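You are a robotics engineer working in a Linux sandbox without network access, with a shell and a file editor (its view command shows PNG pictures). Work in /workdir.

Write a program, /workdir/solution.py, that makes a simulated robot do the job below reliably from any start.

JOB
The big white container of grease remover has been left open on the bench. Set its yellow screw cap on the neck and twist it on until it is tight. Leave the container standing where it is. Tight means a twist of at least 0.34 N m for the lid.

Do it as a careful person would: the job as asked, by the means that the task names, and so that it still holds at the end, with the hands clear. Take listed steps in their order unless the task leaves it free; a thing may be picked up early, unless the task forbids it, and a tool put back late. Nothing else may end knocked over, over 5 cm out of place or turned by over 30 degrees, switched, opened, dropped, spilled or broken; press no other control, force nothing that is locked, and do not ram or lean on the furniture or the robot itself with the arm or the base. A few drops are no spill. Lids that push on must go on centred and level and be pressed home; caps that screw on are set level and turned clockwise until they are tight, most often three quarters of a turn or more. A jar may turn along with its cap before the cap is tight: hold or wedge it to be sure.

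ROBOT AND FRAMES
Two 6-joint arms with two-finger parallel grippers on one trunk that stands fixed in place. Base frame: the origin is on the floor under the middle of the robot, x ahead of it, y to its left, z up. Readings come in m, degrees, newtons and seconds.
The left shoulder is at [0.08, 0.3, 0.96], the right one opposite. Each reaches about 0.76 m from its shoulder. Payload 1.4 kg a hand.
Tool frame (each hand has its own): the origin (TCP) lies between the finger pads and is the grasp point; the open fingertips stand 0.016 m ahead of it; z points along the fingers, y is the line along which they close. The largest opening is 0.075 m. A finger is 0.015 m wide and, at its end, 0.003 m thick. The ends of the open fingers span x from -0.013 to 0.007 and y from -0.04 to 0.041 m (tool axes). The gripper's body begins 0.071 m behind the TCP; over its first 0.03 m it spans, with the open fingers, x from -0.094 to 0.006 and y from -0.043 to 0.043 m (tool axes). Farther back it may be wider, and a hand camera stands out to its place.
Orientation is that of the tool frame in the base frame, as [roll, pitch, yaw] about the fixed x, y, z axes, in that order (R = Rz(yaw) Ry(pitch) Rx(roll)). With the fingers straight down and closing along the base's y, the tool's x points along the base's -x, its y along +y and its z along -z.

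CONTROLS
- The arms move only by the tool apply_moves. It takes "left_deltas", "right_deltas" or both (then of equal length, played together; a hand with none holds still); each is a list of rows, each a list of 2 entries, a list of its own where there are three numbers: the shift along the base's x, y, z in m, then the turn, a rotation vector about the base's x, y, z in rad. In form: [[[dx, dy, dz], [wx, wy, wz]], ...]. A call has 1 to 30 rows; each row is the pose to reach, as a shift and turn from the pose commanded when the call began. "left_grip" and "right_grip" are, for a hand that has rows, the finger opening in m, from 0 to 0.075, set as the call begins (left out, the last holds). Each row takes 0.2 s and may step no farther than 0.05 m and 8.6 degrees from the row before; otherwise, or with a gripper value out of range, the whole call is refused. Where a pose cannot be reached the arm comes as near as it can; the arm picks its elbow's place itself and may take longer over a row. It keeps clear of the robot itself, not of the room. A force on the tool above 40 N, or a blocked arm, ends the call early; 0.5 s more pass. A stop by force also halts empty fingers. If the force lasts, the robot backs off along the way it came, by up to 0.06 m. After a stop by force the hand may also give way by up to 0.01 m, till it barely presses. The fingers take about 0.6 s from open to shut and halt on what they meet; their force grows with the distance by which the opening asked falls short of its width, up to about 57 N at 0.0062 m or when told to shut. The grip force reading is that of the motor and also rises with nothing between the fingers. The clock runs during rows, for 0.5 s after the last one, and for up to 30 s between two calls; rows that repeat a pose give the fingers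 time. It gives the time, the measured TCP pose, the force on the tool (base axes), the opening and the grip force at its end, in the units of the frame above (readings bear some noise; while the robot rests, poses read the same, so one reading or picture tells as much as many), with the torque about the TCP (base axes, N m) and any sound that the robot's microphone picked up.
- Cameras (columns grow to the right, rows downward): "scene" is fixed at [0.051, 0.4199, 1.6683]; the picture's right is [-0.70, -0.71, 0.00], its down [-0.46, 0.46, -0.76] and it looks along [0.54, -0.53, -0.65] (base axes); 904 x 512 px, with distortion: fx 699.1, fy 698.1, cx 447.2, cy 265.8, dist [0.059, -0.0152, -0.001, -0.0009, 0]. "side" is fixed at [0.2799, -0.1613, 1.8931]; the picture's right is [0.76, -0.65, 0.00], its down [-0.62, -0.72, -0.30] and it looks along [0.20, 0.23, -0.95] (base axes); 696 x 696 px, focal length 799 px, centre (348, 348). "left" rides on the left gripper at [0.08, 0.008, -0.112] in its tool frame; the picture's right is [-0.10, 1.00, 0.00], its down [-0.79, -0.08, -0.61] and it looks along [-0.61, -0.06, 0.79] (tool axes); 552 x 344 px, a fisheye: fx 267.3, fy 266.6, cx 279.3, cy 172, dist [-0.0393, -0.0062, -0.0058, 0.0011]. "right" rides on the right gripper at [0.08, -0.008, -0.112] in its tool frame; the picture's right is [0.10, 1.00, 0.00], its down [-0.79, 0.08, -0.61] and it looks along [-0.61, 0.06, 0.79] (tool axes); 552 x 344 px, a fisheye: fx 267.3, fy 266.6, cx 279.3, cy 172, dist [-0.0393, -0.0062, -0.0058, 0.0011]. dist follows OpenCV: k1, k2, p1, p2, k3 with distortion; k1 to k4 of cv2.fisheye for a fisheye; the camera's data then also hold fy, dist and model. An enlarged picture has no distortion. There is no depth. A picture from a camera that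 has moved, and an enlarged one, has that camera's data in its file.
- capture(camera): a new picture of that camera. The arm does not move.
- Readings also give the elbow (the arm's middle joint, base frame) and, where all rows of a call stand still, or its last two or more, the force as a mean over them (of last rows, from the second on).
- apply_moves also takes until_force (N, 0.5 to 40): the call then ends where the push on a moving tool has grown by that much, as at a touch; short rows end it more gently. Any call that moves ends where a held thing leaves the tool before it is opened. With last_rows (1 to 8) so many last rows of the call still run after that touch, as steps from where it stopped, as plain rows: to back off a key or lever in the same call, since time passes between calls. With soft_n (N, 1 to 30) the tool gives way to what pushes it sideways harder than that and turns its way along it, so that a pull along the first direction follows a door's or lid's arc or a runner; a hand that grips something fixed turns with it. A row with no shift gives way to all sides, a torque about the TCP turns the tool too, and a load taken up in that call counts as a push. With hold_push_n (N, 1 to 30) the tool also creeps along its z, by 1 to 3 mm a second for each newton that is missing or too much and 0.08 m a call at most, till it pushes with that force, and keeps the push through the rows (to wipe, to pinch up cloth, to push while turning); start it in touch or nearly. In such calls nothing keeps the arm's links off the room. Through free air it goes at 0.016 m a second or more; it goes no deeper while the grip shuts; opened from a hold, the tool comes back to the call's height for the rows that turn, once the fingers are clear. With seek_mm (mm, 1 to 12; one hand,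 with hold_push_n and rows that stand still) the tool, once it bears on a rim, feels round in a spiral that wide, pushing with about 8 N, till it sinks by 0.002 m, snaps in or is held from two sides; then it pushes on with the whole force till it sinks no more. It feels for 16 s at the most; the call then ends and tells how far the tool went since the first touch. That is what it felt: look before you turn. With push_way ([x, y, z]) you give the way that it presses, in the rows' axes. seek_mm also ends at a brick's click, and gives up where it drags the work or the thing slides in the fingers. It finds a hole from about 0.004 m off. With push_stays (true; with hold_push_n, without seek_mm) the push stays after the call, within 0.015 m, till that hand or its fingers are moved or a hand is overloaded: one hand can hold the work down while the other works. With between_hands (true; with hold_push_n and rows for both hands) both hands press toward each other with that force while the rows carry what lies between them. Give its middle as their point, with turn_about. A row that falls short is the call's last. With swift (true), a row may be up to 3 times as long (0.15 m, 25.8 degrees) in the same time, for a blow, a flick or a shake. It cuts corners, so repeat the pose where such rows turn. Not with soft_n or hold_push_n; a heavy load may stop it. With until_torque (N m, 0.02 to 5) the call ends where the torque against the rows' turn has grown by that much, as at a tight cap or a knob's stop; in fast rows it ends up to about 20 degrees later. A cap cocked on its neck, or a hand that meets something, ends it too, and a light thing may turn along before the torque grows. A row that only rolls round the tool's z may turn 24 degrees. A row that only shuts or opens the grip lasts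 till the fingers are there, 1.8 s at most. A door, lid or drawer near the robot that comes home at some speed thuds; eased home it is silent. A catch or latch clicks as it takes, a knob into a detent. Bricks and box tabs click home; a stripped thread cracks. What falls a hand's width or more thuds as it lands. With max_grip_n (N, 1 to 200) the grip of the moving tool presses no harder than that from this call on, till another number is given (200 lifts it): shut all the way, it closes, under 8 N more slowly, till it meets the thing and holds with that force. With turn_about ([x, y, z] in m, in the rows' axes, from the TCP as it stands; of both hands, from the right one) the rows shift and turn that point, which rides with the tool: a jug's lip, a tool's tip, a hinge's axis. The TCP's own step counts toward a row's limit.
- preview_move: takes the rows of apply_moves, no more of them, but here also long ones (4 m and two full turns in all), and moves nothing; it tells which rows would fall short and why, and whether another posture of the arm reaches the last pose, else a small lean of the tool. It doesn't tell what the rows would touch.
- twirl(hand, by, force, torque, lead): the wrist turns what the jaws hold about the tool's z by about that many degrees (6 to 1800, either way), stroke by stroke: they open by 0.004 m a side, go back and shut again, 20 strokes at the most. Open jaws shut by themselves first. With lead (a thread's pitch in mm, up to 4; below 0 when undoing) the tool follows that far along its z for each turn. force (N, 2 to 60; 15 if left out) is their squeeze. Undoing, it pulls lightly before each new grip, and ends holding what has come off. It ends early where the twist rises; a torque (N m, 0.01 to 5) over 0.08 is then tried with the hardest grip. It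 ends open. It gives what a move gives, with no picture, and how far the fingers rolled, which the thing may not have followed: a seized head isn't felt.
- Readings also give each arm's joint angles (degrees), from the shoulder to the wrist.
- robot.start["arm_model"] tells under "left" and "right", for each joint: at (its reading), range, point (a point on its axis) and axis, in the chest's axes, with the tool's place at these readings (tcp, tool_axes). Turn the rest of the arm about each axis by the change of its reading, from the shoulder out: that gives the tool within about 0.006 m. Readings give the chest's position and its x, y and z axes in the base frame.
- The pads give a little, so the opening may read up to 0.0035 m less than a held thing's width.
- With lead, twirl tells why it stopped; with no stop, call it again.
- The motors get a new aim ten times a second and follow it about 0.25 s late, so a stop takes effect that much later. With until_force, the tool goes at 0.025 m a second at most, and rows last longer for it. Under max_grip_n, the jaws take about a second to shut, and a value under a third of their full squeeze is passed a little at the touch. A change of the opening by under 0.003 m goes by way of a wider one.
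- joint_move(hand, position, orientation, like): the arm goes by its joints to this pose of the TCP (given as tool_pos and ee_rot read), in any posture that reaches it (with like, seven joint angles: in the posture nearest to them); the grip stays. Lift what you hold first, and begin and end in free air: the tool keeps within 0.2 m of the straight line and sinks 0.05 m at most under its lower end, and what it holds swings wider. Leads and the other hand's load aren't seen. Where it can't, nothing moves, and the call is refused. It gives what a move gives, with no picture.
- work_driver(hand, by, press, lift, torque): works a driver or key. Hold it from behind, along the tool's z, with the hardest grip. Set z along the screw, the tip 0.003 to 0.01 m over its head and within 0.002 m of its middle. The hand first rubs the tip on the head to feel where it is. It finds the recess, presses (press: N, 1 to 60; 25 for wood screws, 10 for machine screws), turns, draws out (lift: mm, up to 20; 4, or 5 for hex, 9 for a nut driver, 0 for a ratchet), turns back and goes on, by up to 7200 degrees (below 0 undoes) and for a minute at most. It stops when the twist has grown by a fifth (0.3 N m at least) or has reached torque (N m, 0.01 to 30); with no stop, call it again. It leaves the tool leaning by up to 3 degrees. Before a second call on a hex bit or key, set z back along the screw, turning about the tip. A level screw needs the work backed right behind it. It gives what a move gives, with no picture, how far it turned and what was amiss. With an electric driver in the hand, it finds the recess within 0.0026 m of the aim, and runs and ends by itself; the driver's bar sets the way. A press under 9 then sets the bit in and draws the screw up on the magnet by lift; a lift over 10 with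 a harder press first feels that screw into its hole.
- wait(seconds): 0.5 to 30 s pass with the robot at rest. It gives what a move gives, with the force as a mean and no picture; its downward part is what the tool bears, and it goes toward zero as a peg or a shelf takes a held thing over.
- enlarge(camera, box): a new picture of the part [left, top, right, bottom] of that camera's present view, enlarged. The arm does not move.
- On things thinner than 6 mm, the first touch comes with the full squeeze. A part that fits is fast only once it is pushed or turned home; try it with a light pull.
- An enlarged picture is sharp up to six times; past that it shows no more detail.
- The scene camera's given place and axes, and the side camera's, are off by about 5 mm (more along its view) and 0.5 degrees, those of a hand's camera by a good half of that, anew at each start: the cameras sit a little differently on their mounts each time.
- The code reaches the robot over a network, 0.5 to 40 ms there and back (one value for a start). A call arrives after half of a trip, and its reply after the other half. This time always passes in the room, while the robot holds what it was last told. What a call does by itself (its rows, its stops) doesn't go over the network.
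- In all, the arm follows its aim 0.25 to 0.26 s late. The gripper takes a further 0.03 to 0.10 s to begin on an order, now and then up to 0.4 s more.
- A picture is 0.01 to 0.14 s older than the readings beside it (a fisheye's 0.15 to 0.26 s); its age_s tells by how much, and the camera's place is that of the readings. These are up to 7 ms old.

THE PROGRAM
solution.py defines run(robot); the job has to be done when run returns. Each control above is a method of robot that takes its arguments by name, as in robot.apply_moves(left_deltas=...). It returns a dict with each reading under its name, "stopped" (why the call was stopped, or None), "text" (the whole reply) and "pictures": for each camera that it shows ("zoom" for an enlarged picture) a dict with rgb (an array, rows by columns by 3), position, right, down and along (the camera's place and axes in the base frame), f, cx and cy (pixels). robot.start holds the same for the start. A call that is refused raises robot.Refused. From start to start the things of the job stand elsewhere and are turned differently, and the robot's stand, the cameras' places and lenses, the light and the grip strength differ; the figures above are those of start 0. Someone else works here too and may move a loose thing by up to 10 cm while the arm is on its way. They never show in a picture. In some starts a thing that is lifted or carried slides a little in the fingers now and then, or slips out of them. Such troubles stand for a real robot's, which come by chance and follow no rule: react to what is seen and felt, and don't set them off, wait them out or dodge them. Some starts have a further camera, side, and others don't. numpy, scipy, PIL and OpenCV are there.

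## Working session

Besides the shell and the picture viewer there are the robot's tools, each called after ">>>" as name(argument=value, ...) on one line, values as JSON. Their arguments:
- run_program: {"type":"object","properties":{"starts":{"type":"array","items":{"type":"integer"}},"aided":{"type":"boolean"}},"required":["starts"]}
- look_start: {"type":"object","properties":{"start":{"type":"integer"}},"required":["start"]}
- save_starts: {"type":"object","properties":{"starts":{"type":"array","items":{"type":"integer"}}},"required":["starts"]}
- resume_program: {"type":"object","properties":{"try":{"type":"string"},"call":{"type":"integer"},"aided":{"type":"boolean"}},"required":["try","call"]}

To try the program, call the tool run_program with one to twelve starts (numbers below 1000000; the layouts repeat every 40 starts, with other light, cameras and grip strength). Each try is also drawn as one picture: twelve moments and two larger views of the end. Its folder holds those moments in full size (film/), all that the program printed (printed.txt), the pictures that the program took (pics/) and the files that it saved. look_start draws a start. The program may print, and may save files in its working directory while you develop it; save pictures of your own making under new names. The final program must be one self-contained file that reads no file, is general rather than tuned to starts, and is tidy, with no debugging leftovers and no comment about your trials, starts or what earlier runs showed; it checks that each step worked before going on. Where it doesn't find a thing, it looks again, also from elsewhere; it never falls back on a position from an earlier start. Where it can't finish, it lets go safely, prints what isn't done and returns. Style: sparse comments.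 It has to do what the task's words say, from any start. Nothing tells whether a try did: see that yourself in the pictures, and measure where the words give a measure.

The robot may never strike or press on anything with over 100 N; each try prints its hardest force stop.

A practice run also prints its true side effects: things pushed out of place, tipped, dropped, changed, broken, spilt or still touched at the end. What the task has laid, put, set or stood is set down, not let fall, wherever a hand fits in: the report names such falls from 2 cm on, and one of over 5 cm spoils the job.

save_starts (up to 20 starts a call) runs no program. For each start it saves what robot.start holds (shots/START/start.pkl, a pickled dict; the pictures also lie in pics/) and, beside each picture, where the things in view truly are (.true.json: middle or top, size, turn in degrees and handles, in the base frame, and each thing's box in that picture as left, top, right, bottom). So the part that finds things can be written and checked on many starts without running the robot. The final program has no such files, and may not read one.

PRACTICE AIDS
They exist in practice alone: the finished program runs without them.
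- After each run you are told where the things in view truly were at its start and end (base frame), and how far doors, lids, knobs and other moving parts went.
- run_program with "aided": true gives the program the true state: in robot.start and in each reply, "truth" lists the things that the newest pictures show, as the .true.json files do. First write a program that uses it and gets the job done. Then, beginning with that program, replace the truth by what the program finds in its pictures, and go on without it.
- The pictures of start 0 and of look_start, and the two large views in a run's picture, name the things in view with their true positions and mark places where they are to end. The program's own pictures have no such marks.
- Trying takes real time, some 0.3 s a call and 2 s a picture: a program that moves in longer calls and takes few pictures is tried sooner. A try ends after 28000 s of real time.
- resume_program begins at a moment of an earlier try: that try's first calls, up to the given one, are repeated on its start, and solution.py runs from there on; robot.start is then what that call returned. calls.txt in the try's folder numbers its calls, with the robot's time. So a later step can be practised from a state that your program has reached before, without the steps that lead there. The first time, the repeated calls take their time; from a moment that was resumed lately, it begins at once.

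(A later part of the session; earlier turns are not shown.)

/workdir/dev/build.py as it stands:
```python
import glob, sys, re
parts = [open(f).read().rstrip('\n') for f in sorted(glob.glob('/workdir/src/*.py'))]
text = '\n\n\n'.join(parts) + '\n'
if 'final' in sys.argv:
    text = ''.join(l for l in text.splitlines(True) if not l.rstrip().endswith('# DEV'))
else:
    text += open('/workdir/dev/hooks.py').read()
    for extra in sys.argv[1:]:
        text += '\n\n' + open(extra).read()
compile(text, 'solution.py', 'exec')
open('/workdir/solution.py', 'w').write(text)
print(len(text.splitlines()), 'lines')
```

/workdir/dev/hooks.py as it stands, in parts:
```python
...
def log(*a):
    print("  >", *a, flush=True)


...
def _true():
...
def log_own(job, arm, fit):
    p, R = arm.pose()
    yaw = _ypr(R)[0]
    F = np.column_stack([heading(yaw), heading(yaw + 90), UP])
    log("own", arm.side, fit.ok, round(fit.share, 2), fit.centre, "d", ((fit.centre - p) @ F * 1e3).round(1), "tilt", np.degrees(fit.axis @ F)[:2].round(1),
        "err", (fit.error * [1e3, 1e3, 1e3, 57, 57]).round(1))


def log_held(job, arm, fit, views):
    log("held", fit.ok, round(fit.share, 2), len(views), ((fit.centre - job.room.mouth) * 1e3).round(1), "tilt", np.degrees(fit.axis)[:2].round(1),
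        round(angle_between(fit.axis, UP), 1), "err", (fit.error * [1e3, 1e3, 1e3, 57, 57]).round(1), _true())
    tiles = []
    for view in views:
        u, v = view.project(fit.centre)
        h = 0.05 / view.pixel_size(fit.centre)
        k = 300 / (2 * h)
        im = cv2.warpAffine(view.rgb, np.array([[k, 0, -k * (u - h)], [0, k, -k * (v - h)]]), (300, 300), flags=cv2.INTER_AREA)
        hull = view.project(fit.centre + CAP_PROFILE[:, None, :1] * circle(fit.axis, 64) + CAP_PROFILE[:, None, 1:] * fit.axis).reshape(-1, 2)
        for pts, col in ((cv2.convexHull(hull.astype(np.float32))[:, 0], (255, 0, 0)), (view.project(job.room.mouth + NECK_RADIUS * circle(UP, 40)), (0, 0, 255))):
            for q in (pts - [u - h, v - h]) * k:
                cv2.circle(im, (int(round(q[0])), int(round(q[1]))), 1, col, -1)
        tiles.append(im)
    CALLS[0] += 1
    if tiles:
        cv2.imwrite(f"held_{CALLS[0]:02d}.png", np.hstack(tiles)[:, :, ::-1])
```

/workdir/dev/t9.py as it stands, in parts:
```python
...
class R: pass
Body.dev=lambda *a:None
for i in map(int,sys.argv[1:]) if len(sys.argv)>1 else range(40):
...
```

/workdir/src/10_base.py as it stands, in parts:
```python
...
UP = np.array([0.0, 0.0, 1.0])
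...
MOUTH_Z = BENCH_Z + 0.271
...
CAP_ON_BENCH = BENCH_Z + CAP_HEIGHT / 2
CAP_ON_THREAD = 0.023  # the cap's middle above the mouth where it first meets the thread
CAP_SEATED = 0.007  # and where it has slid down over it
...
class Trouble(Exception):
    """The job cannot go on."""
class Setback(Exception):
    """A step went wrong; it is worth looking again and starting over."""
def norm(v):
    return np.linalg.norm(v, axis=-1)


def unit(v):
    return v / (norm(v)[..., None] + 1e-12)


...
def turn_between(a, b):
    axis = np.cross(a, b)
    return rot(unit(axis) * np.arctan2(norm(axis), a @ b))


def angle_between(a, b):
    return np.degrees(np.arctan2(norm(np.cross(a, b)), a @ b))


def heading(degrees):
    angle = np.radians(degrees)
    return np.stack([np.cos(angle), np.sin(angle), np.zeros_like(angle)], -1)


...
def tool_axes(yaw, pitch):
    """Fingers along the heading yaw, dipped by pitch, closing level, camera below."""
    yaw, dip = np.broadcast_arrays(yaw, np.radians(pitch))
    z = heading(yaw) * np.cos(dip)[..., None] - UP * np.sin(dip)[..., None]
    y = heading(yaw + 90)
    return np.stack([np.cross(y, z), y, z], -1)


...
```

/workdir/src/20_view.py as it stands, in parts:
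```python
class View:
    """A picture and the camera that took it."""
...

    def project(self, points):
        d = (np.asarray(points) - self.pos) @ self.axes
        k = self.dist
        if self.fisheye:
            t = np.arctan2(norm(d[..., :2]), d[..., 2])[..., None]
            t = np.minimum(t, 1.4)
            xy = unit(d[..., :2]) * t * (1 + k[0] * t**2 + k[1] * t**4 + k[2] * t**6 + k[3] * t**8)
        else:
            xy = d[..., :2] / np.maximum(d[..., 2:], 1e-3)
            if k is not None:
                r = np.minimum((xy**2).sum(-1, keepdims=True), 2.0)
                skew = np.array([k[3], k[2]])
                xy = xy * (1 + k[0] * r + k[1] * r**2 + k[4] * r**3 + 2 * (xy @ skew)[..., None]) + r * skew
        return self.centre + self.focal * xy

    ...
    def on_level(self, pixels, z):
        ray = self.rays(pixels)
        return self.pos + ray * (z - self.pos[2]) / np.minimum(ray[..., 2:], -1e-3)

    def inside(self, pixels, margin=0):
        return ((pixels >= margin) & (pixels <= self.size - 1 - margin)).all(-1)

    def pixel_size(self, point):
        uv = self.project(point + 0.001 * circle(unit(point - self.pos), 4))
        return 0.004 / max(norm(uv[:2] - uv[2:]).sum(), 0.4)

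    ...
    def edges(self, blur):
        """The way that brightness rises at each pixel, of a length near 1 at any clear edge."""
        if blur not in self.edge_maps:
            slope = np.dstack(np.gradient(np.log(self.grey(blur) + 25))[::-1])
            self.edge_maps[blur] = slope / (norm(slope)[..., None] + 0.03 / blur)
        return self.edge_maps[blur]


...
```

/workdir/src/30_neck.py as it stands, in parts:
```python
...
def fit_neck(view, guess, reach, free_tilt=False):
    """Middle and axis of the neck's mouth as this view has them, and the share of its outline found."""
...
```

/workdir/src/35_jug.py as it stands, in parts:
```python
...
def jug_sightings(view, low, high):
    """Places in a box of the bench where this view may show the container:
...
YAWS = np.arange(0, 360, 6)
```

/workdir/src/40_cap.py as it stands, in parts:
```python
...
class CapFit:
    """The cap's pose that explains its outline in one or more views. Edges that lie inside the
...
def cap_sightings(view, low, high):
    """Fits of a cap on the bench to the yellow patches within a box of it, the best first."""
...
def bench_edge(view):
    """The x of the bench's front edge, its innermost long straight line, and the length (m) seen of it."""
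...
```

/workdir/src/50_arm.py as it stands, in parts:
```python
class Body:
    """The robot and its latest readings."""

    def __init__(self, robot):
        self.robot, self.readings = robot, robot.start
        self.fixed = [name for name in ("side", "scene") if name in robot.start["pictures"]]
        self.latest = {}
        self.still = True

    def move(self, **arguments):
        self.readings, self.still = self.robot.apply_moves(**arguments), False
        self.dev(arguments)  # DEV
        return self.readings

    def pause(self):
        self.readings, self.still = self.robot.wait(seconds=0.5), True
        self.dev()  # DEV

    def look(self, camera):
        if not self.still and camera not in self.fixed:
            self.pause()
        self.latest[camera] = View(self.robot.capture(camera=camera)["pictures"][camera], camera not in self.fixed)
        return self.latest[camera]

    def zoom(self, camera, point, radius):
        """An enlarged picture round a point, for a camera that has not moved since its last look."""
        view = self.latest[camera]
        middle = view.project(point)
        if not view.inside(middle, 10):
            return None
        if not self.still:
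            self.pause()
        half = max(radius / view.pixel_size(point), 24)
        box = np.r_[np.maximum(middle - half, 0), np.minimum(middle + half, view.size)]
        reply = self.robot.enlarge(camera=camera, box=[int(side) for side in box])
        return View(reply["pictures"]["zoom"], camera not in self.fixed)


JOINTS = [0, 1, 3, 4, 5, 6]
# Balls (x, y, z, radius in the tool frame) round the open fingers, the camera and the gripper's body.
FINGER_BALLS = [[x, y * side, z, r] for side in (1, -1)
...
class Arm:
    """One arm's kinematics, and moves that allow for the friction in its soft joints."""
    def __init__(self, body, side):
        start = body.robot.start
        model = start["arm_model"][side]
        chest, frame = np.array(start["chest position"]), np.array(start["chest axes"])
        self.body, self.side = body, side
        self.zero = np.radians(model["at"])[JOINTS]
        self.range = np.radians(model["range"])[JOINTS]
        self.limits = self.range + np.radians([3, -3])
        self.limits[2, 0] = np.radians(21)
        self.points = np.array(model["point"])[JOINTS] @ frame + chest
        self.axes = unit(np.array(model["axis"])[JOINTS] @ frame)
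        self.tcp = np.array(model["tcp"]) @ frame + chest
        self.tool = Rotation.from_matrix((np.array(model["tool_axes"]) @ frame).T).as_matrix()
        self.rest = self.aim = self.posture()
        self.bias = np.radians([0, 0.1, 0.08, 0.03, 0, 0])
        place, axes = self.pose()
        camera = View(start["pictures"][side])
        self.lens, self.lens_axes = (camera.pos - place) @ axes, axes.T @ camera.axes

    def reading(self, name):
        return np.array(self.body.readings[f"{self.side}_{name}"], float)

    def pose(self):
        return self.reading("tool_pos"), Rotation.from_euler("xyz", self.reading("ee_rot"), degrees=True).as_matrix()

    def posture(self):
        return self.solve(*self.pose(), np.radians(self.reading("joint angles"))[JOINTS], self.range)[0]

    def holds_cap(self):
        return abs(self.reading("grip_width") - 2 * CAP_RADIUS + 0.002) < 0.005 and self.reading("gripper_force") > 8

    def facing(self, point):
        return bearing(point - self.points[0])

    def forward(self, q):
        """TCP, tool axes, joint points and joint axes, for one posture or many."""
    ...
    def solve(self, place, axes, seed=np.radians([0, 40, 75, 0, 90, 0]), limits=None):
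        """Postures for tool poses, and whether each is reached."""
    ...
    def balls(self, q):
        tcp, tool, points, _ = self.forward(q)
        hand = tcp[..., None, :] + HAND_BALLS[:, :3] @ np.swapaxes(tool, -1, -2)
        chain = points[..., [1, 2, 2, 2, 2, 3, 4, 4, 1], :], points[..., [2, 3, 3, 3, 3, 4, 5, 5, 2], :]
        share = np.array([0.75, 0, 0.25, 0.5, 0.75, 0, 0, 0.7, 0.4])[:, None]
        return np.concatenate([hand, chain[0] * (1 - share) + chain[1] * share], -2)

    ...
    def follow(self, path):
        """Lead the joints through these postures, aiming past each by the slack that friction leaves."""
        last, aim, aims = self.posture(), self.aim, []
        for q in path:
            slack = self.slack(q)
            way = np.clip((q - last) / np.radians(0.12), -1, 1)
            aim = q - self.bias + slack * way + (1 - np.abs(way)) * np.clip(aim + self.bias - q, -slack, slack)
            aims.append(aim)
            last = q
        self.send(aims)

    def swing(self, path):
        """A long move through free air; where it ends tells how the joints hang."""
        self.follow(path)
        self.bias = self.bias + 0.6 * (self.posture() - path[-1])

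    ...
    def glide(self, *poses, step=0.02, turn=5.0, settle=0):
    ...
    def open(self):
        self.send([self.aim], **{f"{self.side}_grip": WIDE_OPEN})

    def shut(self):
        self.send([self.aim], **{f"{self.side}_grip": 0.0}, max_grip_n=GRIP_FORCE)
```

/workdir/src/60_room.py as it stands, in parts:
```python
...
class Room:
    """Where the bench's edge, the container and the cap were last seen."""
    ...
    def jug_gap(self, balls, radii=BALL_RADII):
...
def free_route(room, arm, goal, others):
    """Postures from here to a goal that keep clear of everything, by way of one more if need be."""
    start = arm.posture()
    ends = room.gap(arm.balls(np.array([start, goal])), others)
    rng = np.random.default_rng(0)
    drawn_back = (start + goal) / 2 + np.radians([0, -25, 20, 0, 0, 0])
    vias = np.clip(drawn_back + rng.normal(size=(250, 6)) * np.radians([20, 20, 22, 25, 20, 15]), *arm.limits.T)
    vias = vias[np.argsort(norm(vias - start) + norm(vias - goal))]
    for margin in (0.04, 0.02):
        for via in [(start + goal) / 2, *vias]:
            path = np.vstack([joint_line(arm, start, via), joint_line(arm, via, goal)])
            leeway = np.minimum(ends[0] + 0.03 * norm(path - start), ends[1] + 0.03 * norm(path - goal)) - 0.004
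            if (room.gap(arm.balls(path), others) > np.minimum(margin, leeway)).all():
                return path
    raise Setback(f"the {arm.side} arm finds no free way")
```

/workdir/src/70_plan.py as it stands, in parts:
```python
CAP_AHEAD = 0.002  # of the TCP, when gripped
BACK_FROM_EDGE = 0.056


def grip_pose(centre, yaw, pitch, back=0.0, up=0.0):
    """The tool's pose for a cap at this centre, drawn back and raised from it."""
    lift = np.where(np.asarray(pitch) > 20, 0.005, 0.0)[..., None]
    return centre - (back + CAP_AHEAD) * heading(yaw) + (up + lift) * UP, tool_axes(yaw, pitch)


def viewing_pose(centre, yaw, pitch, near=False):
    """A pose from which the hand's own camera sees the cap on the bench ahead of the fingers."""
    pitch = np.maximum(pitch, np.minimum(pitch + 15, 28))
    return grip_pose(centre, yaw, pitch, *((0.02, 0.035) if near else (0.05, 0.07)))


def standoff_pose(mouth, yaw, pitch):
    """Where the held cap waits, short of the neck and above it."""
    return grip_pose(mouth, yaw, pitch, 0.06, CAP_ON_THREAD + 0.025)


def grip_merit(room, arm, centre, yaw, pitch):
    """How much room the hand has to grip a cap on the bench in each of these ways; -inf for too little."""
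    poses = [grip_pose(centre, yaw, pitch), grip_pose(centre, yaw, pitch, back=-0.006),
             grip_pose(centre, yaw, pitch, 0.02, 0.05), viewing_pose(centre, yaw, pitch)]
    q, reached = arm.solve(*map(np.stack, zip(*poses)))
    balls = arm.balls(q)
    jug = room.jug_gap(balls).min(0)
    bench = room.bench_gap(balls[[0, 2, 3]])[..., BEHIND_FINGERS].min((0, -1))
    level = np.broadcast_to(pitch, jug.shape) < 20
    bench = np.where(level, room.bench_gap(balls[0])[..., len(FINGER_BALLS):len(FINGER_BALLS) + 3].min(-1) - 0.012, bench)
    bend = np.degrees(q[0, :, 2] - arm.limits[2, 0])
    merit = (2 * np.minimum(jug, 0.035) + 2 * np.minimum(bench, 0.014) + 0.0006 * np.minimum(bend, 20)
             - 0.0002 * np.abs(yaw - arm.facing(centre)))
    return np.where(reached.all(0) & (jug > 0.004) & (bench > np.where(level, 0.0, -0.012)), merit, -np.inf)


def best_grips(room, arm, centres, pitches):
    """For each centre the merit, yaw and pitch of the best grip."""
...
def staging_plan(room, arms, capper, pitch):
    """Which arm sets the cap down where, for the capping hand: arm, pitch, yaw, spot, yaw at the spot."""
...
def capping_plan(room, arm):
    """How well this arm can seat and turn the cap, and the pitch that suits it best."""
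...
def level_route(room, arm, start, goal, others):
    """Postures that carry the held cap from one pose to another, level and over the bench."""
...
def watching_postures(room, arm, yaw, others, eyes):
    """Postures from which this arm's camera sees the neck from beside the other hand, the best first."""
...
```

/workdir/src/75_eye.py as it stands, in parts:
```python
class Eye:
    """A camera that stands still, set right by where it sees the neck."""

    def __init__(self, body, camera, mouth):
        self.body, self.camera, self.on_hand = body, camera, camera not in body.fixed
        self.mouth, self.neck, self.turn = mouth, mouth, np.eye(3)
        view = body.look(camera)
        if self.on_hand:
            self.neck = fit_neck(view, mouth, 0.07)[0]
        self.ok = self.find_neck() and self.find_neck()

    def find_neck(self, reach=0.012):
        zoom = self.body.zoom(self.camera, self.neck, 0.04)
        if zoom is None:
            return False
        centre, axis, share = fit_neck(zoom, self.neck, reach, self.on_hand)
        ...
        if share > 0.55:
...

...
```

View /workdir/dev/v.png

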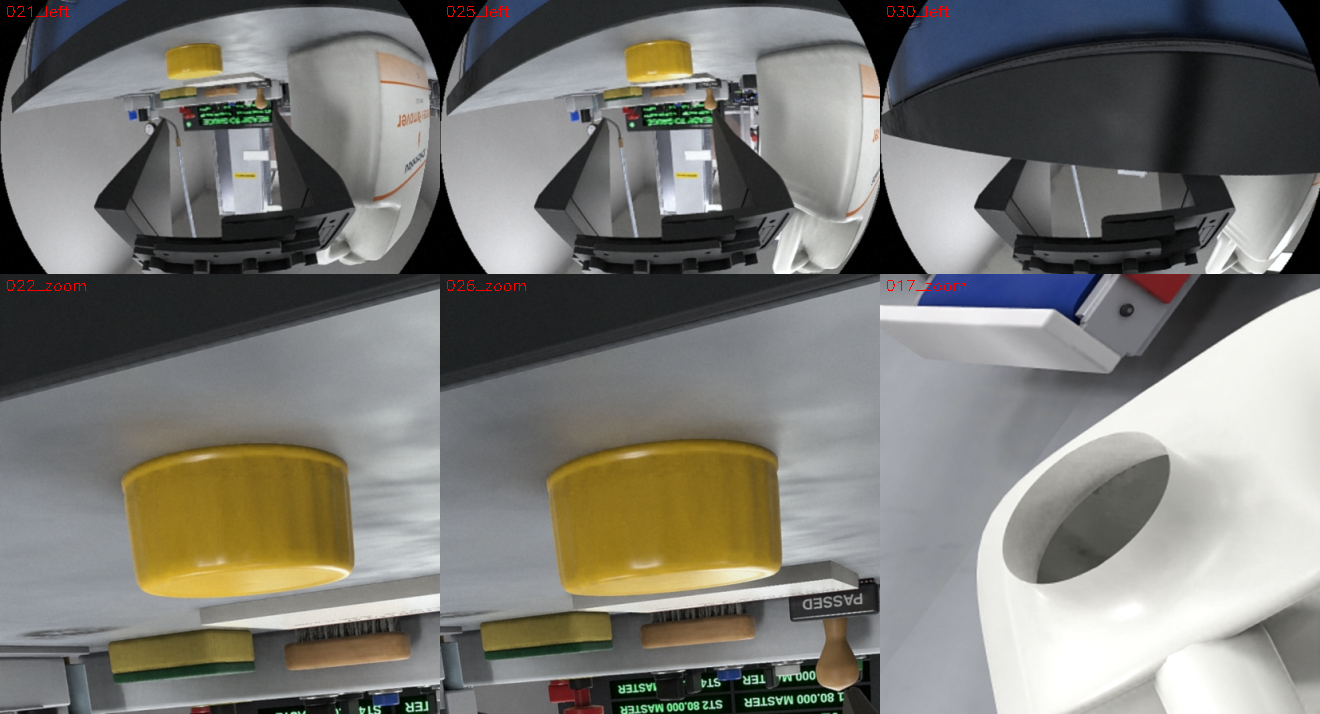

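```bash
cd /workdir; python - <<'EOF'
import re
def sub(f,a,b,n=1):
    s=open(f).read(); assert s.count(a)>=1,(f,a); open(f,'w').write(s.replace(a,b) if n==0 else s.replace(a,b,n))
f='src/20_view.py'
sub(f,'''    def project(self, points):''','''    def moved(self, turn, shift):
        self.pos, self.axes = turn @ self.pos + shift, turn @ self.axes
        return self

    def project(self, points):''')
f='src/50_arm.py'
s=open(f).read()
i=s.index('class Body'); j=s.index('JOINTS = ')
s=s[:i]+'''class Body:
    """The robot, its latest readings and pictures, and the corrections of its cameras' poses."""

    def __init__(self, robot):
        self.robot, self.readings = robot, robot.start
        self.fixed = [name for name in ("side", "scene") if name in robot.start["pictures"]]
        self.latest, self.corrections = {}, {}
        self.still = True

    def move(self, **arguments):
        self.readings, self.still = self.robot.apply_moves(**arguments), False
        self.dev(arguments)  # DEV
        return self.readings

    def settle(self):
        if not self.still:
            self.readings, self.still = self.robot.wait(seconds=0.5), True
            self.dev()  # DEV

    def view(self, camera, picture):
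        return View(picture, camera not in self.fixed).moved(*self.corrections[camera])

    def look(self, camera, turn=np.eye(3), shift=np.zeros(3)):
        self.corrections[camera] = turn, shift
        self.latest[camera] = self.view(camera, self.robot.capture(camera=camera)["pictures"][camera])
        return self.latest[camera]

    def zoom(self, camera, point, radius):
        """An enlarged picture round a point, for a camera that has not moved since its last look."""
        view = self.latest[camera]
        middle = view.project(point)
        if not view.inside(middle, 10):
            return None
        self.settle()
        half = max(radius / view.pixel_size(point), 24)
        box = np.r_[np.maximum(middle - half, 0), np.minimum(middle + half, view.size)]
        reply = self.robot.enlarge(camera=camera, box=[int(side) for side in box])
        return self.view(camera, reply["pictures"]["zoom"])

    def anchor(self, camera, seen, axis, true):
        """Correct a camera's pose so that what it has at seen, along axis, stands upright at true."""
        turn = turn_between(axis, UP)
        shift = true - turn @ seen
        old_turn, old_shift = self.corrections[camera]
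        self.corrections[camera] = turn @ old_turn, turn @ old_shift + shift
        self.latest[camera].moved(turn, shift)


'''+s[j:]
open(f,'w').write(s)
sub(f,'''        self.rest = self.aim = self.posture()
        self.bias = np.radians([0, 0.1, 0.08, 0.03, 0, 0])
        place, axes = self.pose()
''','''        self.offset = np.zeros(6)  # true joint angles less those read
        self.bias = np.radians([0, 0.1, 0.08, 0.03, 0, 0])  # angles read less those aimed at
        self.rest = self.aim = self.posture()
        place, axes = self.read_pose()
''')
sub(f,'''    def pose(self):
        return self.reading''','''    def read_pose(self):
        return self.reading''')
sub(f,'''        return self.solve(*self.pose(), np.radians(self.reading("joint angles"))[JOINTS], self.range)[0]
''','''        return self.solve(*self.read_pose(), np.radians(self.reading("joint angles"))[JOINTS], self.range)[0] + self.offset

    def pose(self):
        return self.forward(self.posture())[:2]

    def look(self):
        self.body.settle()
        (read_place, read_axes), (place, axes) = self.read_pose(), self.pose()
        turn = axes @ read_axes.T
        return self.body.look(self.side, turn, place - turn @ read_place)

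    def calibrate(self, seen, axis, true):
        """Find the joint offsets by which what the hand has at seen, along axis, stands upright at true."""
        q = self.posture()
        place, axes = self.forward(q)[:2]
        point, way = (seen - place) @ axes, axis @ axes

        def misfit(change):
            tcp, tool = self.forward(q + change)[:2]
            return np.r_[(tcp + tool @ point - true) / [0.0012, 0.0012, 0.0005], (tool @ way)[:2] / np.radians(0.5),
                         change / np.radians([1, 1, 1.5, 2.5, 2, 2.5])]

        change = least_squares(misfit, np.zeros(6)).x
        self.offset, self.limits = self.offset + change, self.limits + change[:, None]
        log("calibrate", self.side, ((true - seen) * 1e3).round(1), np.degrees(self.offset).round(1), misfit(change)[:5].round(1))  # DEV
        tcp, tool = self.forward(q + change)[:2]
        return tcp + tool @ point
''')
sub(f,'''                self.aim = self.posture()
                raise''','''                self.aim = self.posture() - self.offset
                raise''')
sub(f,'''        last, aim, aims = self.posture(), self.aim, []
        for q in path:
''','''        last, aim, aims = self.posture() - self.offset, self.aim, []
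        for q in path - self.offset:
''')
f='src/60_room.py'
sub(f,'for margin in (0.04, 0.02):','for margin in (0.06, 0.04, 0.02):')
f='src/70_plan.py'
s=open(f).read()
i=s.index('def viewing_pose'); j=s.index('def standoff_pose')
s=s[:i]+'''def viewing_pose(centre, yaw, pitch, distance):
    """A pose from which the hand's own camera sees the cap on the bench ahead of the fingers."""
    axes = tool_axes(yaw, np.maximum(pitch, 26))
    return centre - axes @ [0.028, 0, distance], axes


'''+s[j:]
open(f,'w').write(s)
sub(f,'''             grip_pose(centre, yaw, pitch, 0.02, 0.05), viewing_pose(centre, yaw, pitch)]''','''             viewing_pose(centre, yaw, pitch, NEAR), viewing_pose(centre, yaw, pitch, FAR)]''')
sub(f,'''    jug = room.jug_gap(balls).min(0)
''','''    jug = (room.jug_gap(balls) - np.c_[[0, 0, 0, 0.02]]).min(0)
''')
sub(f,'BACK_FROM_EDGE = 0.056','BACK_FROM_EDGE = 0.056\nNEAR, FAR = 0.04, 0.13')
sub(f,'pitch, 0.06, CAP_ON_THREAD + 0.025)','pitch, 0.08, CAP_ON_THREAD + 0.03)')
EOF
rm src/75_eye.py
cat > src/80_job.py <<'EOF'
SEARCH_LOW, SEARCH_HIGH = np.array([0.42, -0.42]), np.array([0.92, 0.46])


class Job:
    def __init__(self, robot):
        self.body, self.room = Body(robot), Room()
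        self.arms = [Arm(self.body, side) for side in ("left", "right")]
        self.edges, self.seen, self.eyes = {}, {}, []
        self.hold = None

    def other(self, arm):
        return self.arms[arm is self.arms[0]]

    def other_balls(self, arm):
        other = self.other(arm)
        return other.balls(other.posture())

    def travel(self, arm, posture):
        if np.abs(posture - arm.posture()).max() > np.radians(3):
            arm.swing(free_route(self.room, arm, posture, self.other_balls(arm)))

    def sight(self, camera, view):
        """The mouth, the handle's heading and the loose cap as one camera has them; None for what it does not see."""
        fits = cap_sightings(view, SEARCH_LOW, SEARCH_HIGH)
        cap = view.on_level(view.project(fits[0].centre), CAP_ON_BENCH) if fits else None
        for score, mouth, by_yaw in jug_sightings(view, SEARCH_LOW, SEARCH_HIGH)[:2]:
            zoom = score > 0.22 and self.body.zoom(camera, mouth, 0.04)
            if zoom:
                centre, _, share = fit_neck(zoom, mouth, 0.006)
                log("jug", camera, round(score, 2), mouth, centre, round(share, 2), YAWS[by_yaw.argmax()], cap)  # DEV
                if share > 0.55:
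                    return zoom.on_level(zoom.project(centre), MOUTH_Z), YAWS[by_yaw.argmax()], cap
        return None, None, cap

    def survey(self):
        """Find the bench's edge, the container and the cap."""
        room = self.room
        self.seen = {}
        for camera in self.body.fixed:
            view = self.body.look(camera)
            if camera not in self.edges:
                edge, length = bench_edge(view)
                if length > 0.25:
                    self.edges[camera] = edge
                    room.edge = next(iter(self.edges.values()))
            self.seen[camera] = self.sight(camera, view)
        room.mouth, room.yaw, room.cap = (next((found for found in column if found is not None), None)
                                          for column in zip(*self.seen.values()))
        log("survey", room.edge, room.mouth, room.yaw, room.cap)  # DEV
        if room.mouth is None or room.cap is None or not self.edges:
            raise Trouble("not found")

    def check_undisturbed(self):
        unchecked = {0: "container", 2: "cap"}
        for camera, before in self.seen.items():
            now = self.sight(camera, self.body.look(camera))
            for k in [k for k in unchecked if before[k] is not None and now[k] is not None]:
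                name = unchecked.pop(k)
                if norm(now[k] - before[k]) > 0.008:
                    raise Setback(f"the {name} has been moved")
            if not unchecked:
                return

    def own_view_of_cap(self, arm, guess, axis=UP, reach=0.012, tilt_sd=4.0):
        """The cap as the arm's own camera has it, which is true to the fingers."""
        fit = CapFit([arm.look()], guess, axis, reach, tilt_sd)
        zoom = self.body.zoom(arm.side, fit.centre, 0.04) if fit.share > 0.2 else None
        if zoom:
            fit = CapFit([zoom], fit.centre, axis, 0.01, tilt_sd)
        log_own(self, arm, fit)  # DEV
        return fit

    def pick(self, arm, yaw, pitch):
        cap = self.room.cap
        self.travel(arm, arm.solve(*viewing_pose(cap, yaw, pitch, FAR))[0])
        self.check_undisturbed()
        for distance, reach in ((FAR, 0.05), (NEAR, 0.015)):
            if distance < FAR:
                arm.glide(viewing_pose(cap, yaw, pitch, distance))
            fit = self.own_view_of_cap(arm, cap, reach=reach)
            if not fit.ok or norm(fit.centre - cap) > 1.3 * reach:
                raise Setback("the cap is not where it was seen")
            cap = arm.calibrate(fit.centre, fit.axis, self.room.cap)
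        arm.glide(grip_pose(cap, yaw, pitch, 0.008, 0.014), grip_pose(cap, yaw, pitch), step=0.012, settle=1)
        arm.shut()
        if not arm.holds_cap():
            raise Setback("the fingers missed the cap")
        place, axes = arm.pose()
        self.hold = (cap - place) @ axes, UP @ axes
        arm.glide((place + 0.02 * UP, axes), (place + (0.11 if pitch < 20 else 0.03) * UP, axes))
        self.check_hold(arm)

    def held_cap(self, arm):
        place, axes = arm.pose()
        return place + axes @ self.hold[0], axes @ self.hold[1]

    def note_hold(self, arm, fit):
        place, axes = arm.pose()
        self.hold = (fit.centre - place) @ axes, fit.axis @ axes

    def check_hold(self, arm):
        if not arm.holds_cap():
            raise Setback("the cap slipped from the fingers")
        fit = self.own_view_of_cap(arm, *self.held_cap(arm))
        if fit.ok:
            self.note_hold(arm, fit)

    def holding_pose(self, yaw, centre, axis=UP):
        """The tool's pose that puts the held cap at this centre, along this axis."""
        axes = tool_axes(yaw, np.degrees(np.arctan2(-self.hold[1][2], -self.hold[1][0])))
        axes = turn_between(axes @ self.hold[1], axis) @ axes
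        return centre - axes @ self.hold[0], axes

    def stage(self, arm, pitch, yaw, spot, spot_yaw):
        """Move the cap to the bench's edge, where it can be gripped from the side."""
        self.pick(arm, yaw, pitch)
        arm.follow(level_route(self.room, arm, arm.pose(), self.holding_pose(spot_yaw, spot + 0.03 * UP), self.other_balls(arm)))
        self.check_hold(arm)
        arm.glide(*[self.holding_pose(spot_yaw, spot + up * UP) for up in (0.02, 0.004, -0.002)], step=0.012)
        arm.open()
        arm.glide(viewing_pose(spot, spot_yaw, pitch, NEAR), viewing_pose(spot, spot_yaw, pitch, FAR))
        self.travel(arm, arm.rest)

    def anchor(self, camera, guess, reach=0.012):
        """Set a camera right by where it sees the neck; tells how far that moved it, None if it sees none."""
        zoom = self.body.zoom(camera, guess, 0.04)
        if not zoom:
            return None
        centre, axis, share = fit_neck(zoom, guess, reach, camera not in self.body.fixed)
        log("neck", camera, centre, axis, round(share, 2))  # DEV
        if share < 0.55:
            return None
        self.body.anchor(camera, centre, axis, self.room.mouth)
        return norm(zoom.project(centre) - zoom.project(self.room.mouth)) * zoom.pixel_size(centre)

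    def post_watch(self, arm, yaw, busy):
        """Put the free hand where its camera sees the neck, and set all cameras right by the neck."""
        room, body = self.room, self.body
        lenses = [body.latest[camera].pos for camera in body.fixed]
        self.eyes = [camera for camera, (mouth, _, _) in self.seen.items() if mouth is not None and self.anchor(camera, mouth) is not None]
        for posture in watching_postures(room, arm, yaw, busy, lenses)[:60:15]:
            self.travel(arm, posture)
            guess = fit_neck(arm.look(), room.mouth, 0.07)[0]
            if self.anchor(arm.side, guess) is not None and self.anchor(arm.side, room.mouth) is not None:
                self.eyes.append(arm.side)
                return
        raise Setback("the free hand's camera does not see the neck")

    def sight_held_cap(self, arm, reach=0.012):
        """The held cap relative to the neck, as all eyes together have it."""
        self.body.settle()
        guess, axis = self.held_cap(arm)
        views = [view for view in (self.body.zoom(eye, guess, 0.035 + reach) for eye in self.eyes) if view]
        fit = CapFit(views, guess, axis, reach, 6.0)
        log_held(self, arm, fit, views, guess, axis)  # DEV
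        if not fit.ok or fit.error[:3].max() > 0.001:
            raise Setback("the cap in the hand is not clearly seen")
        self.note_hold(arm, fit)
        return fit

    def hook(self, arm, yaw, side):
        """Let the leaning cap's low edge down beside the neck, draw it against the neck, level and press."""
        low = side * heading(yaw + 90)

        def pose(out, up, lean):
            centre = self.room.mouth + 0.001 * out * low + (CAP_ON_THREAD + 0.001 * up) * UP
            return self.holding_pose(yaw, centre, unit(UP + np.radians(lean) * low))

        for _ in range(4):
            arm.glide(pose(4.5, 9, 6), settle=1)
            fit = self.sight_held_cap(arm)
            if norm((fit.centre - self.room.mouth - 0.0045 * low)[:2]) < 0.001 and angle_between(fit.axis, UP + np.radians(6) * low) < 2:
                break
        arm.glide(pose(4.5, 3, 6), pose(4.5, -3, 6))
        arm.glide(*[pose(3 - 1.5 * k, -4 - k, 6) for k in range(5)])
        arm.glide(pose(-3, -10, 3), pose(-2, -12, 0), pose(0, -16, 0), pose(0, -19, 0))

    def seat(self, arm, yaw):
        mouth = self.room.mouth
        self.sight_held_cap(arm, 0.03)
        for attempt in range(4):
            arm.glide(self.holding_pose(yaw, mouth + (CAP_ON_THREAD + 0.016) * UP))
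            self.sight_held_cap(arm)
            self.hook(arm, yaw, 1 if attempt % 2 else -1)
            hold = self.hold
            fit = self.sight_held_cap(arm, 0.02)
            if fit.centre[2] < MOUTH_Z + CAP_SEATED + 0.005:
                return
            self.hold = hold
        raise Setback("the cap does not go over the neck")

    def set_cap_on(self):
        room = self.room
        for _ in range(3):
            self.survey()
            plans = [capping_plan(room, arm) for arm in self.arms]
            direct = [best_grips(room, arm, room.cap[None], [pitch]) for arm, (_, pitch) in zip(self.arms, plans)]
            k = np.argmax([worth + 8 * (merit[0] > 0.084) for (worth, _), (merit, _, _) in zip(plans, direct)])
            arm, pitch, (merit, yaws, _) = self.arms[k], plans[k][1], direct[k]
            log("plan", arm.side, pitch, merit, yaws)  # DEV
            if merit[0] > 0.084:
                break
            self.stage(*staging_plan(room, self.arms, arm, pitch))
        else:
            raise Setback("the cap is not where it can be gripped")
        yaw = arm.facing(room.mouth)
        standoff = standoff_pose(room.mouth, yaw, pitch)
        route = level_route(room, arm, grip_pose(room.cap, yaws[0], pitch, up=0.11), standoff, self.other_balls(arm) + 9)
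        stroke = arm.solve(*grip_pose(room.mouth, yaw + np.array([-30, 0, 30]), pitch))[0]
        busy = arm.balls(np.vstack([route[::3], stroke, arm.solve(*viewing_pose(room.cap, yaws[0], pitch, FAR))[0]]))
        self.post_watch(self.other(arm), yaw, busy)
        kept = dict(self.body.corrections), dict(self.body.latest)
        self.pick(arm, yaws[0], pitch)
        self.body.corrections, self.body.latest = kept
        arm.swing(level_route(room, arm, arm.pose(), standoff, self.other_balls(arm)))
        self.check_hold(arm)
        log("moved", self.anchor(self.other(arm).side, room.mouth))  # DEV
        self.seat(arm, yaw)
        return arm, pitch


def run(robot):
    job = Job(robot)
    try:
        job.set_cap_on()
    except (Setback, Trouble) as error:
        print("Not done:", error)
EOF
python - <<'EOF'
f='/workdir/dev/hooks.py'; s=open(f).read()
s=s.replace('def log_held(job, arm, fit, views):','def log_held(job, arm, fit, views, guess, axis):')
s=s.replace('''round(1), _true())''','''round(1), "surprise", ((fit.centre - guess) * 1e3).round(1), round(angle_between(axis, fit.axis), 1), _true())''')
open(f,'w').write(s)
f='/workdir/dev/t9.py'; s=open(f).read()
s=s.replace("Body.dev=lambda *a:None","Body.dev=lambda *a:None")
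open(f,'w').write(s)
EOF
python dev/build.py; cd dev; python t9.py | cut -c1-150
```

```text
1170 lines
 0 l:80/8 r:74/2 direct 0.046 r p47 40 -0.05->-0.06 r4 m0.107 route 20 watch 438 D0.48 el34 az98 gap0.085 23 1.6
 1 l:80/8 r:-22/2 direct 0.043 l p47 48 0.13->0.12 r4 m0.110 route 13 watch 781 D0.39 el30 az90 gap0.071 25 2.4
 2 l:78/8 r:-22/2 direct 0.108 r p55 0 -0.14->-0.15 r2 m0.107 route 18 watch 722 D0.38 el39 az99 gap0.068 24 1.8
 3 l:80/8 r:-22/2 direct 0.078 l p55 0 0.05->0.12 r4 m0.110 route 14 watch 812 D0.49 el34 az72 gap0.061 24 2.2
 4 l:62/2 r:-22/2 direct -inf r p47 0 -0.09->-0.06 r4 m0.091 route 15 watch 890 D0.31 el33 az91 gap0.071 24 2.1
 5 l:44/2 r:-22/2 direct -inf r p40 -16 0.03->0.12 r6 m0.095 route 12 watch 917 D0.29 el29 az96 gap0.090 26 2.4
 6 l:80/8 r:44/2 direct -inf r p47 0 -0.09->-0.06 r6 m0.107 route 17 watch 689 D0.39 el33 az99 gap0.082 21 1.7
 7 l:80/8 r:80/8 direct -inf r p40 0 -0.18->-0.18 r2 m0.105 route 19 watch 372 D0.44 el32 az105 gap0.079 21 1.9
 8 l:80/8 r:68/2 direct -inf r p40 0 -0.09->-0.06 r8 m0.107 route 18 watch 606 D0.40 el33 az120 gap0.092 22 1.6
 9 l:77/5 r:80/8 direct 0.082 r p55 0 -0.24->-0.24 r4 m0.110 route 15 watch 814 D0.25 el35 az-105 gap0.063 21 1.7
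10 l:80/8 r:-22/2 direct 0.077 l p40 0 -0.02->-0.00 r4 m0.108 route 16 watch 779 D0.36 el34 az101 gap0.083 23 1.9
11 l:80/8 r:-22/2 direct 0.078 r p40 0 0.06->0.06 r4 m0.108 route 19 watch 671 D0.39 el27 az104 gap0.071 24 2.1
12 l:64/2 r:80/8 direct 0.082 r p47 0 -0.28->-0.27 r4 m0.110 route 17 watch 840 D0.26 el24 az-105 gap0.076 24 1.8
13 l:80/8 r:80/8 direct -inf r p55 0 -0.20->-0.21 r4 m0.105 route 19 watch 404 D0.43 el29 az100 gap0.086 24 1.8
14 l:80/8 r:77/5 direct 0.105 r p55 0 -0.09->-0.09 r2 m0.105 route 19 watch 484 D0.44 el28 az103 gap0.077 20 2.0
15 l:74/2 r:66/2 direct -inf r p47 16 -0.15->-0.15 r4 m0.090 route 16 watch 692 D0.40 el33 az116 gap0.109 22 2.4
16 l:80/8 r:23/2 direct -inf r p47 0 -0.09->-0.09 r4 m0.107 route 17 watch 694 D0.39 el33 az99 gap0.081 21 1.6
17 l:80/8 r:80/8 direct -inf r p47 48 -0.19->-0.21 r4 m0.105 route 17 watch 428 D0.41 el35 az89 gap0.066 24 2.0
18 l:51/2 r:-22/2 direct -inf r p47 0 -0.09->-0.06 r4 m0.091 route 15 watch 877 D0.46 el37 az76 gap0.079 23 2.5
19 l:72/2 r:60/2 direct -inf r p47 0 -0.21->-0.15 r4 m0.087 route 18 watch 682 D0.40 el32 az113 gap0.109 22 2.0
20 l:68/2 r:-22/2 direct -inf r p35 0 -0.14->-0.06 r8 m0.091 route 15 watch 853 D0.28 el36 az101 gap0.074 24 2.4
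21 l:75/5 r:80/8 direct 0.082 r p55 0 -0.30->-0.30 r4 m0.110 route 18 watch 855 D0.31 el29 az-98 gap0.078 22 1.9
22 l:70/2 r:-22/2 direct -inf r p55 0 -0.08->-0.06 r4 m0.091 route 15 watch 855 D0.45 el29 az97 gap0.101 22 2.4
23 l:68/2 r:-22/2 direct -inf r p35 0 -0.09->-0.06 r8 m0.091 route 17 watch 738 D0.42 el33 az100 gap0.104 26 2.4
24 l:80/8 r:74/2 direct -inf r p47 48 0.01->-0.06 r4 m0.107 route 19 watch 560 D0.39 el30 az105 gap0.078 21 1.9
25 l:80/8 r:44/2 direct 0.078 r p55 0 0.03->0.03 r2 m0.107 route 19 watch 567 D0.42 el34 az104 gap0.063 23 1.9
26 l:80/8 r:-22/2 direct 0.078 l p47 0 0.01->0.09 r6 m0.110 route 15 watch 793 D0.38 el32 az94 gap0.074 24 1.8
27 l:80/8 r:-22/2 direct 0.077 l p55 0 0.00->0.03 r4 m0.108 route 17 watch 709 D0.36 el34 az104 gap0.066 25 1.9
28 l:51/2 r:-22/2 direct -inf r p40 0 -0.07->-0.09 r4 m0.091 route 16 watch 820 D0.50 el35 az86 gap0.095 23 1.8
29 l:80/8 r:60/2 direct -inf r p40 0 -0.14->-0.15 r6 m0.107 route 19 watch 619 D0.41 el34 az103 gap0.087 23 1.9
30 l:80/8 r:-22/2 direct 0.078 l p47 0 0.01->-0.00 r4 m0.108 route 20 watch 723 D0.39 el35 az97 gap0.062 25 1.8
31 l:80/8 r:-22/2 direct 0.107 l p55 0 -0.09->-0.06 r2 m0.107 route 16 watch 771 D0.32 el30 az103 gap0.078 22 2.2
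32 l:75/5 r:-22/2 direct -inf r p55 0 -0.08->-0.03 r4 m0.104 route 16 watch 798 D0.35 el35 az105 gap0.091 23 2.1
33 l:80/8 r:74/2 direct -inf r p47 0 -0.14->-0.12 r6 m0.106 route 19 watch 551 D0.43 el35 az105 gap0.074 22 1.7
34 l:80/8 r:53/2 direct -inf r p40 0 -0.09->-0.12 r4 m0.107 route 20 watch 616 D0.42 el34 az103 gap0.074 23 1.7
35 l:70/2 r:-22/2 direct -inf r p55 0 -0.18->-0.15 r4 m0.090 route 17 watch 752 D0.32 el30 az101 gap0.057 22 1.9
36 l:80/8 r:-22/2 direct 0.079 l p55 0 0.08->0.09 r4 m0.110 route 15 watch 758 D0.41 el29 az84 gap0.070 25 2.3
37 l:80/8 r:-22/2 direct 0.078 r p40 0 0.03->0.03 r4 m0.108 route 17 watch 744 D0.36 el33 az100 gap0.068 24 1.8
38 l:66/2 r:-22/2 direct -inf r p55 0 -0.09->-0.06 r4 m0.091 route 16 watch 853 D0.38 el32 az94 gap0.088 23 2.2
39 l:80/8 r:75/5 direct -inf r p55 0 -0.14->-0.15 r6 m0.105 route 19 watch 556 D0.42 el33 az91 gap0.068 22 1.5
```

>>> run_program(starts=[14], aided=true)

```text
start 14: the program ran to its end; ended at 85 s after 115 calls; force stops 0; side effects: degreaser/cap is still touched; picture: runs/017_start14/film.png
truly, at the start (base frame, m): grease remover container middle [0.611, 0.083, 0.941], turned -128.0 degrees; lid middle [0.54, -0.09, 0.811], turned -90.0 degrees; tool drawer middle [0.653, -0.13, 0.687], slid to 0.0 (shut 0.0, open 0.36)
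truly, at the end (base frame, m): grease remover container middle [0.612, 0.082, 0.942], turned -128.0 degrees; lid middle [0.614, 0.083, 1.095], turned -100.0 degrees; height gauge lever middle [0.898, 0.007, 0.938], turned to -0.0 degrees (shut 0.0, open 60.0); gauge platen middle [0.9, 0.05, 0.838], slid to -0.0 (shut 0.0, open 0.055); height gauge middle [0.92, 0.05, 0.905], turned -90.0 degrees; inspection pad middle [0.812, -0.15, 0.804], turned -87.0 degrees; rubber stamp middle [0.92, -0.095, 0.839], turned -90.0 degrees
truly, parts that move: tool drawer slides from 0 (shut) to 360 (open) mm: 0 at the start, 0 to 0 on the way, 0 at the end; height gauge lever turns from 0 (shut) to 60 (open) degrees: -0 at the start, -0 to -0 on the way, -0 at the end; gauge platen slides from 0 (shut) to 55 (open) mm: -0 at the start, -0 to -0 on the way, -0 at the end
[0.1 0.2 0.2 0.7 0.5] surprise [1.1 2.1 1.9] 0.7 lid rel[5 2 24] y-99.0 t4 jug[0.611 0.083] y-128.0 t0
t67 l n2 [0.6046 0.0784 1.1332] [-21.8   6.5   1.1] F[-3  2 -4] Mz-0.01 w45.9 lid rel[2 3 37] y-99.0 t0 jug[0.611 0.083] y-128.0 t0  
  > held True 0.5 3 [ 1.6  2.7 37.4] tilt [ 0.1 -0.1] 0.2 err [0.1 0.2 0.2 0.7 0.5] surprise [ 1.   2.9 -0.1] 0.1 lid rel[2 3 37] y-99.0 t0 jug[0.611 0.083] y-128.0 t0
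t69 l n2 [0.6006 0.072  1.13  ] [-21.2   6.1   7. ] F[ 5 -2  2] Mz0.01 w45.9 lid rel[-2 -4 33] y-99.0 t6 jug[0.611 0.083] y-128.0 t0  
  > held True 0.54 3 [-1.7 -3.9 33.4] tilt [-2.8 -5.6] 6.3 err [0.1 0.2 0.2 0.8 0.7] surprise [-0.1  0.   0.9] 0.5 lid rel[-2 -4 33] y-99.0 t6 jug[0.611 0.083] y-128.0 t0
t72 l n2 [0.6002 0.0717 1.1188] [-21.2   6.5   6.8] F[-1  0  2] Mz-0.03 w45.9 lid rel[-2 -4 24] y-99.0 t6 jug[0.611 0.083] y-128.0 t0  
t73 l n5 [0.6029 0.0748 1.1168] [-21.7   6.1   6.6] F[-2  0  4] Mz0.04 w45.9 lid rel[-1 -4 22] y-100.0 t5 jug[0.611 0.083] y-128.0 t0  
t74 l n4 [0.6045 0.0733 1.1188] [-21.7   3.5   1.2] F[-1  0  5] Mz-0.04 w45.9 lid rel[1 -3 25] y-99.0 t3 jug[0.612 0.082] y-128.0 t1  
  > held True 0.62 3 [ 2.1 -3.7 24.4] tilt [-3.1 -0.1] 3.1 err [0.1 0.2 0.2 0.6 0.5] surprise [-0.4 -1.4  1.3] 0.8 lid rel[1 -3 24] y-99.0 t3 jug[0.612 0.082] y-128.0 t1
t77 l n2 [0.6032 0.0765 1.1366] [-21.4   6.5   1.2] F[ 8 -3  2] Mz-0.08 w45.9 lid rel[0 -1 40] y-99.0 t0 jug[0.611 0.083] y-128.0 t0  
  > held True 0.5 3 [-0.  -1.  40.6] tilt [-0.1 -0.6] 0.6 err [0.1 0.2 0.2 0.7 0.5] surprise [-1.  -2.6 -1.1] 0.5 lid rel[0 -1 41] y-99.0 t0 jug[0.611 0.083] y-128.0 t0
t79 l n2 [0.6061 0.083  1.1283] [-22.    6.   -5.2] F[ 3 -2  2] Mz0.01 w45.9 lid rel[2 4 33] y-99.0 t7 jug[0.611 0.083] y-128.0 t0  
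  > held True 0.46 3 [ 1.9  4.1 33. ] tilt [2.  5.5] 5.8 err [0.1 0.2 0.2 0.6 0.5] surprise [ 0.3 -0.5  0.1] 0.2 lid rel[2 4 33] y-99.0 t7 jug[0.611 0.083] y-128.0 t0
t82 l n2 [0.6066 0.0827 1.1164] [-22.1   6.   -5.2] F[0 0 4] Mz-0.01 w45.9 lid rel[2 4 22] y-99.0 t7 jug[0.611 0.083] y-128.0 t0  
t83 l n5 [0.6052 0.0786 1.1166] [-22.    5.2  -5.4] F[1 0 4] Mz-0.06 w45.9 lid rel[2 3 22] y-99.0 t7 jug[0.611 0.083] y-128.0 t0  
t84 l n4 [0.606  0.0772 1.1188] [-22.1   3.1   0.2] F[ 4 -1  5] Mz-0.06 w45.9 lid rel[2 1 24] y-100.0 t4 jug[0.613 0.082] y-128.0 t1  
  > held True 0.58 3 [ 3.3  0.  24.3] tilt [-2.8  1.5] 3.1 err [0.1 0.2 0.2 0.7 0.5] surprise [0.4 1.4 2.3] 0.2 lid rel[2 1 24] y-100.0 t4 jug[0.612 0.082] y-128.0 t1
Not done: the cap does not go over the neck
```

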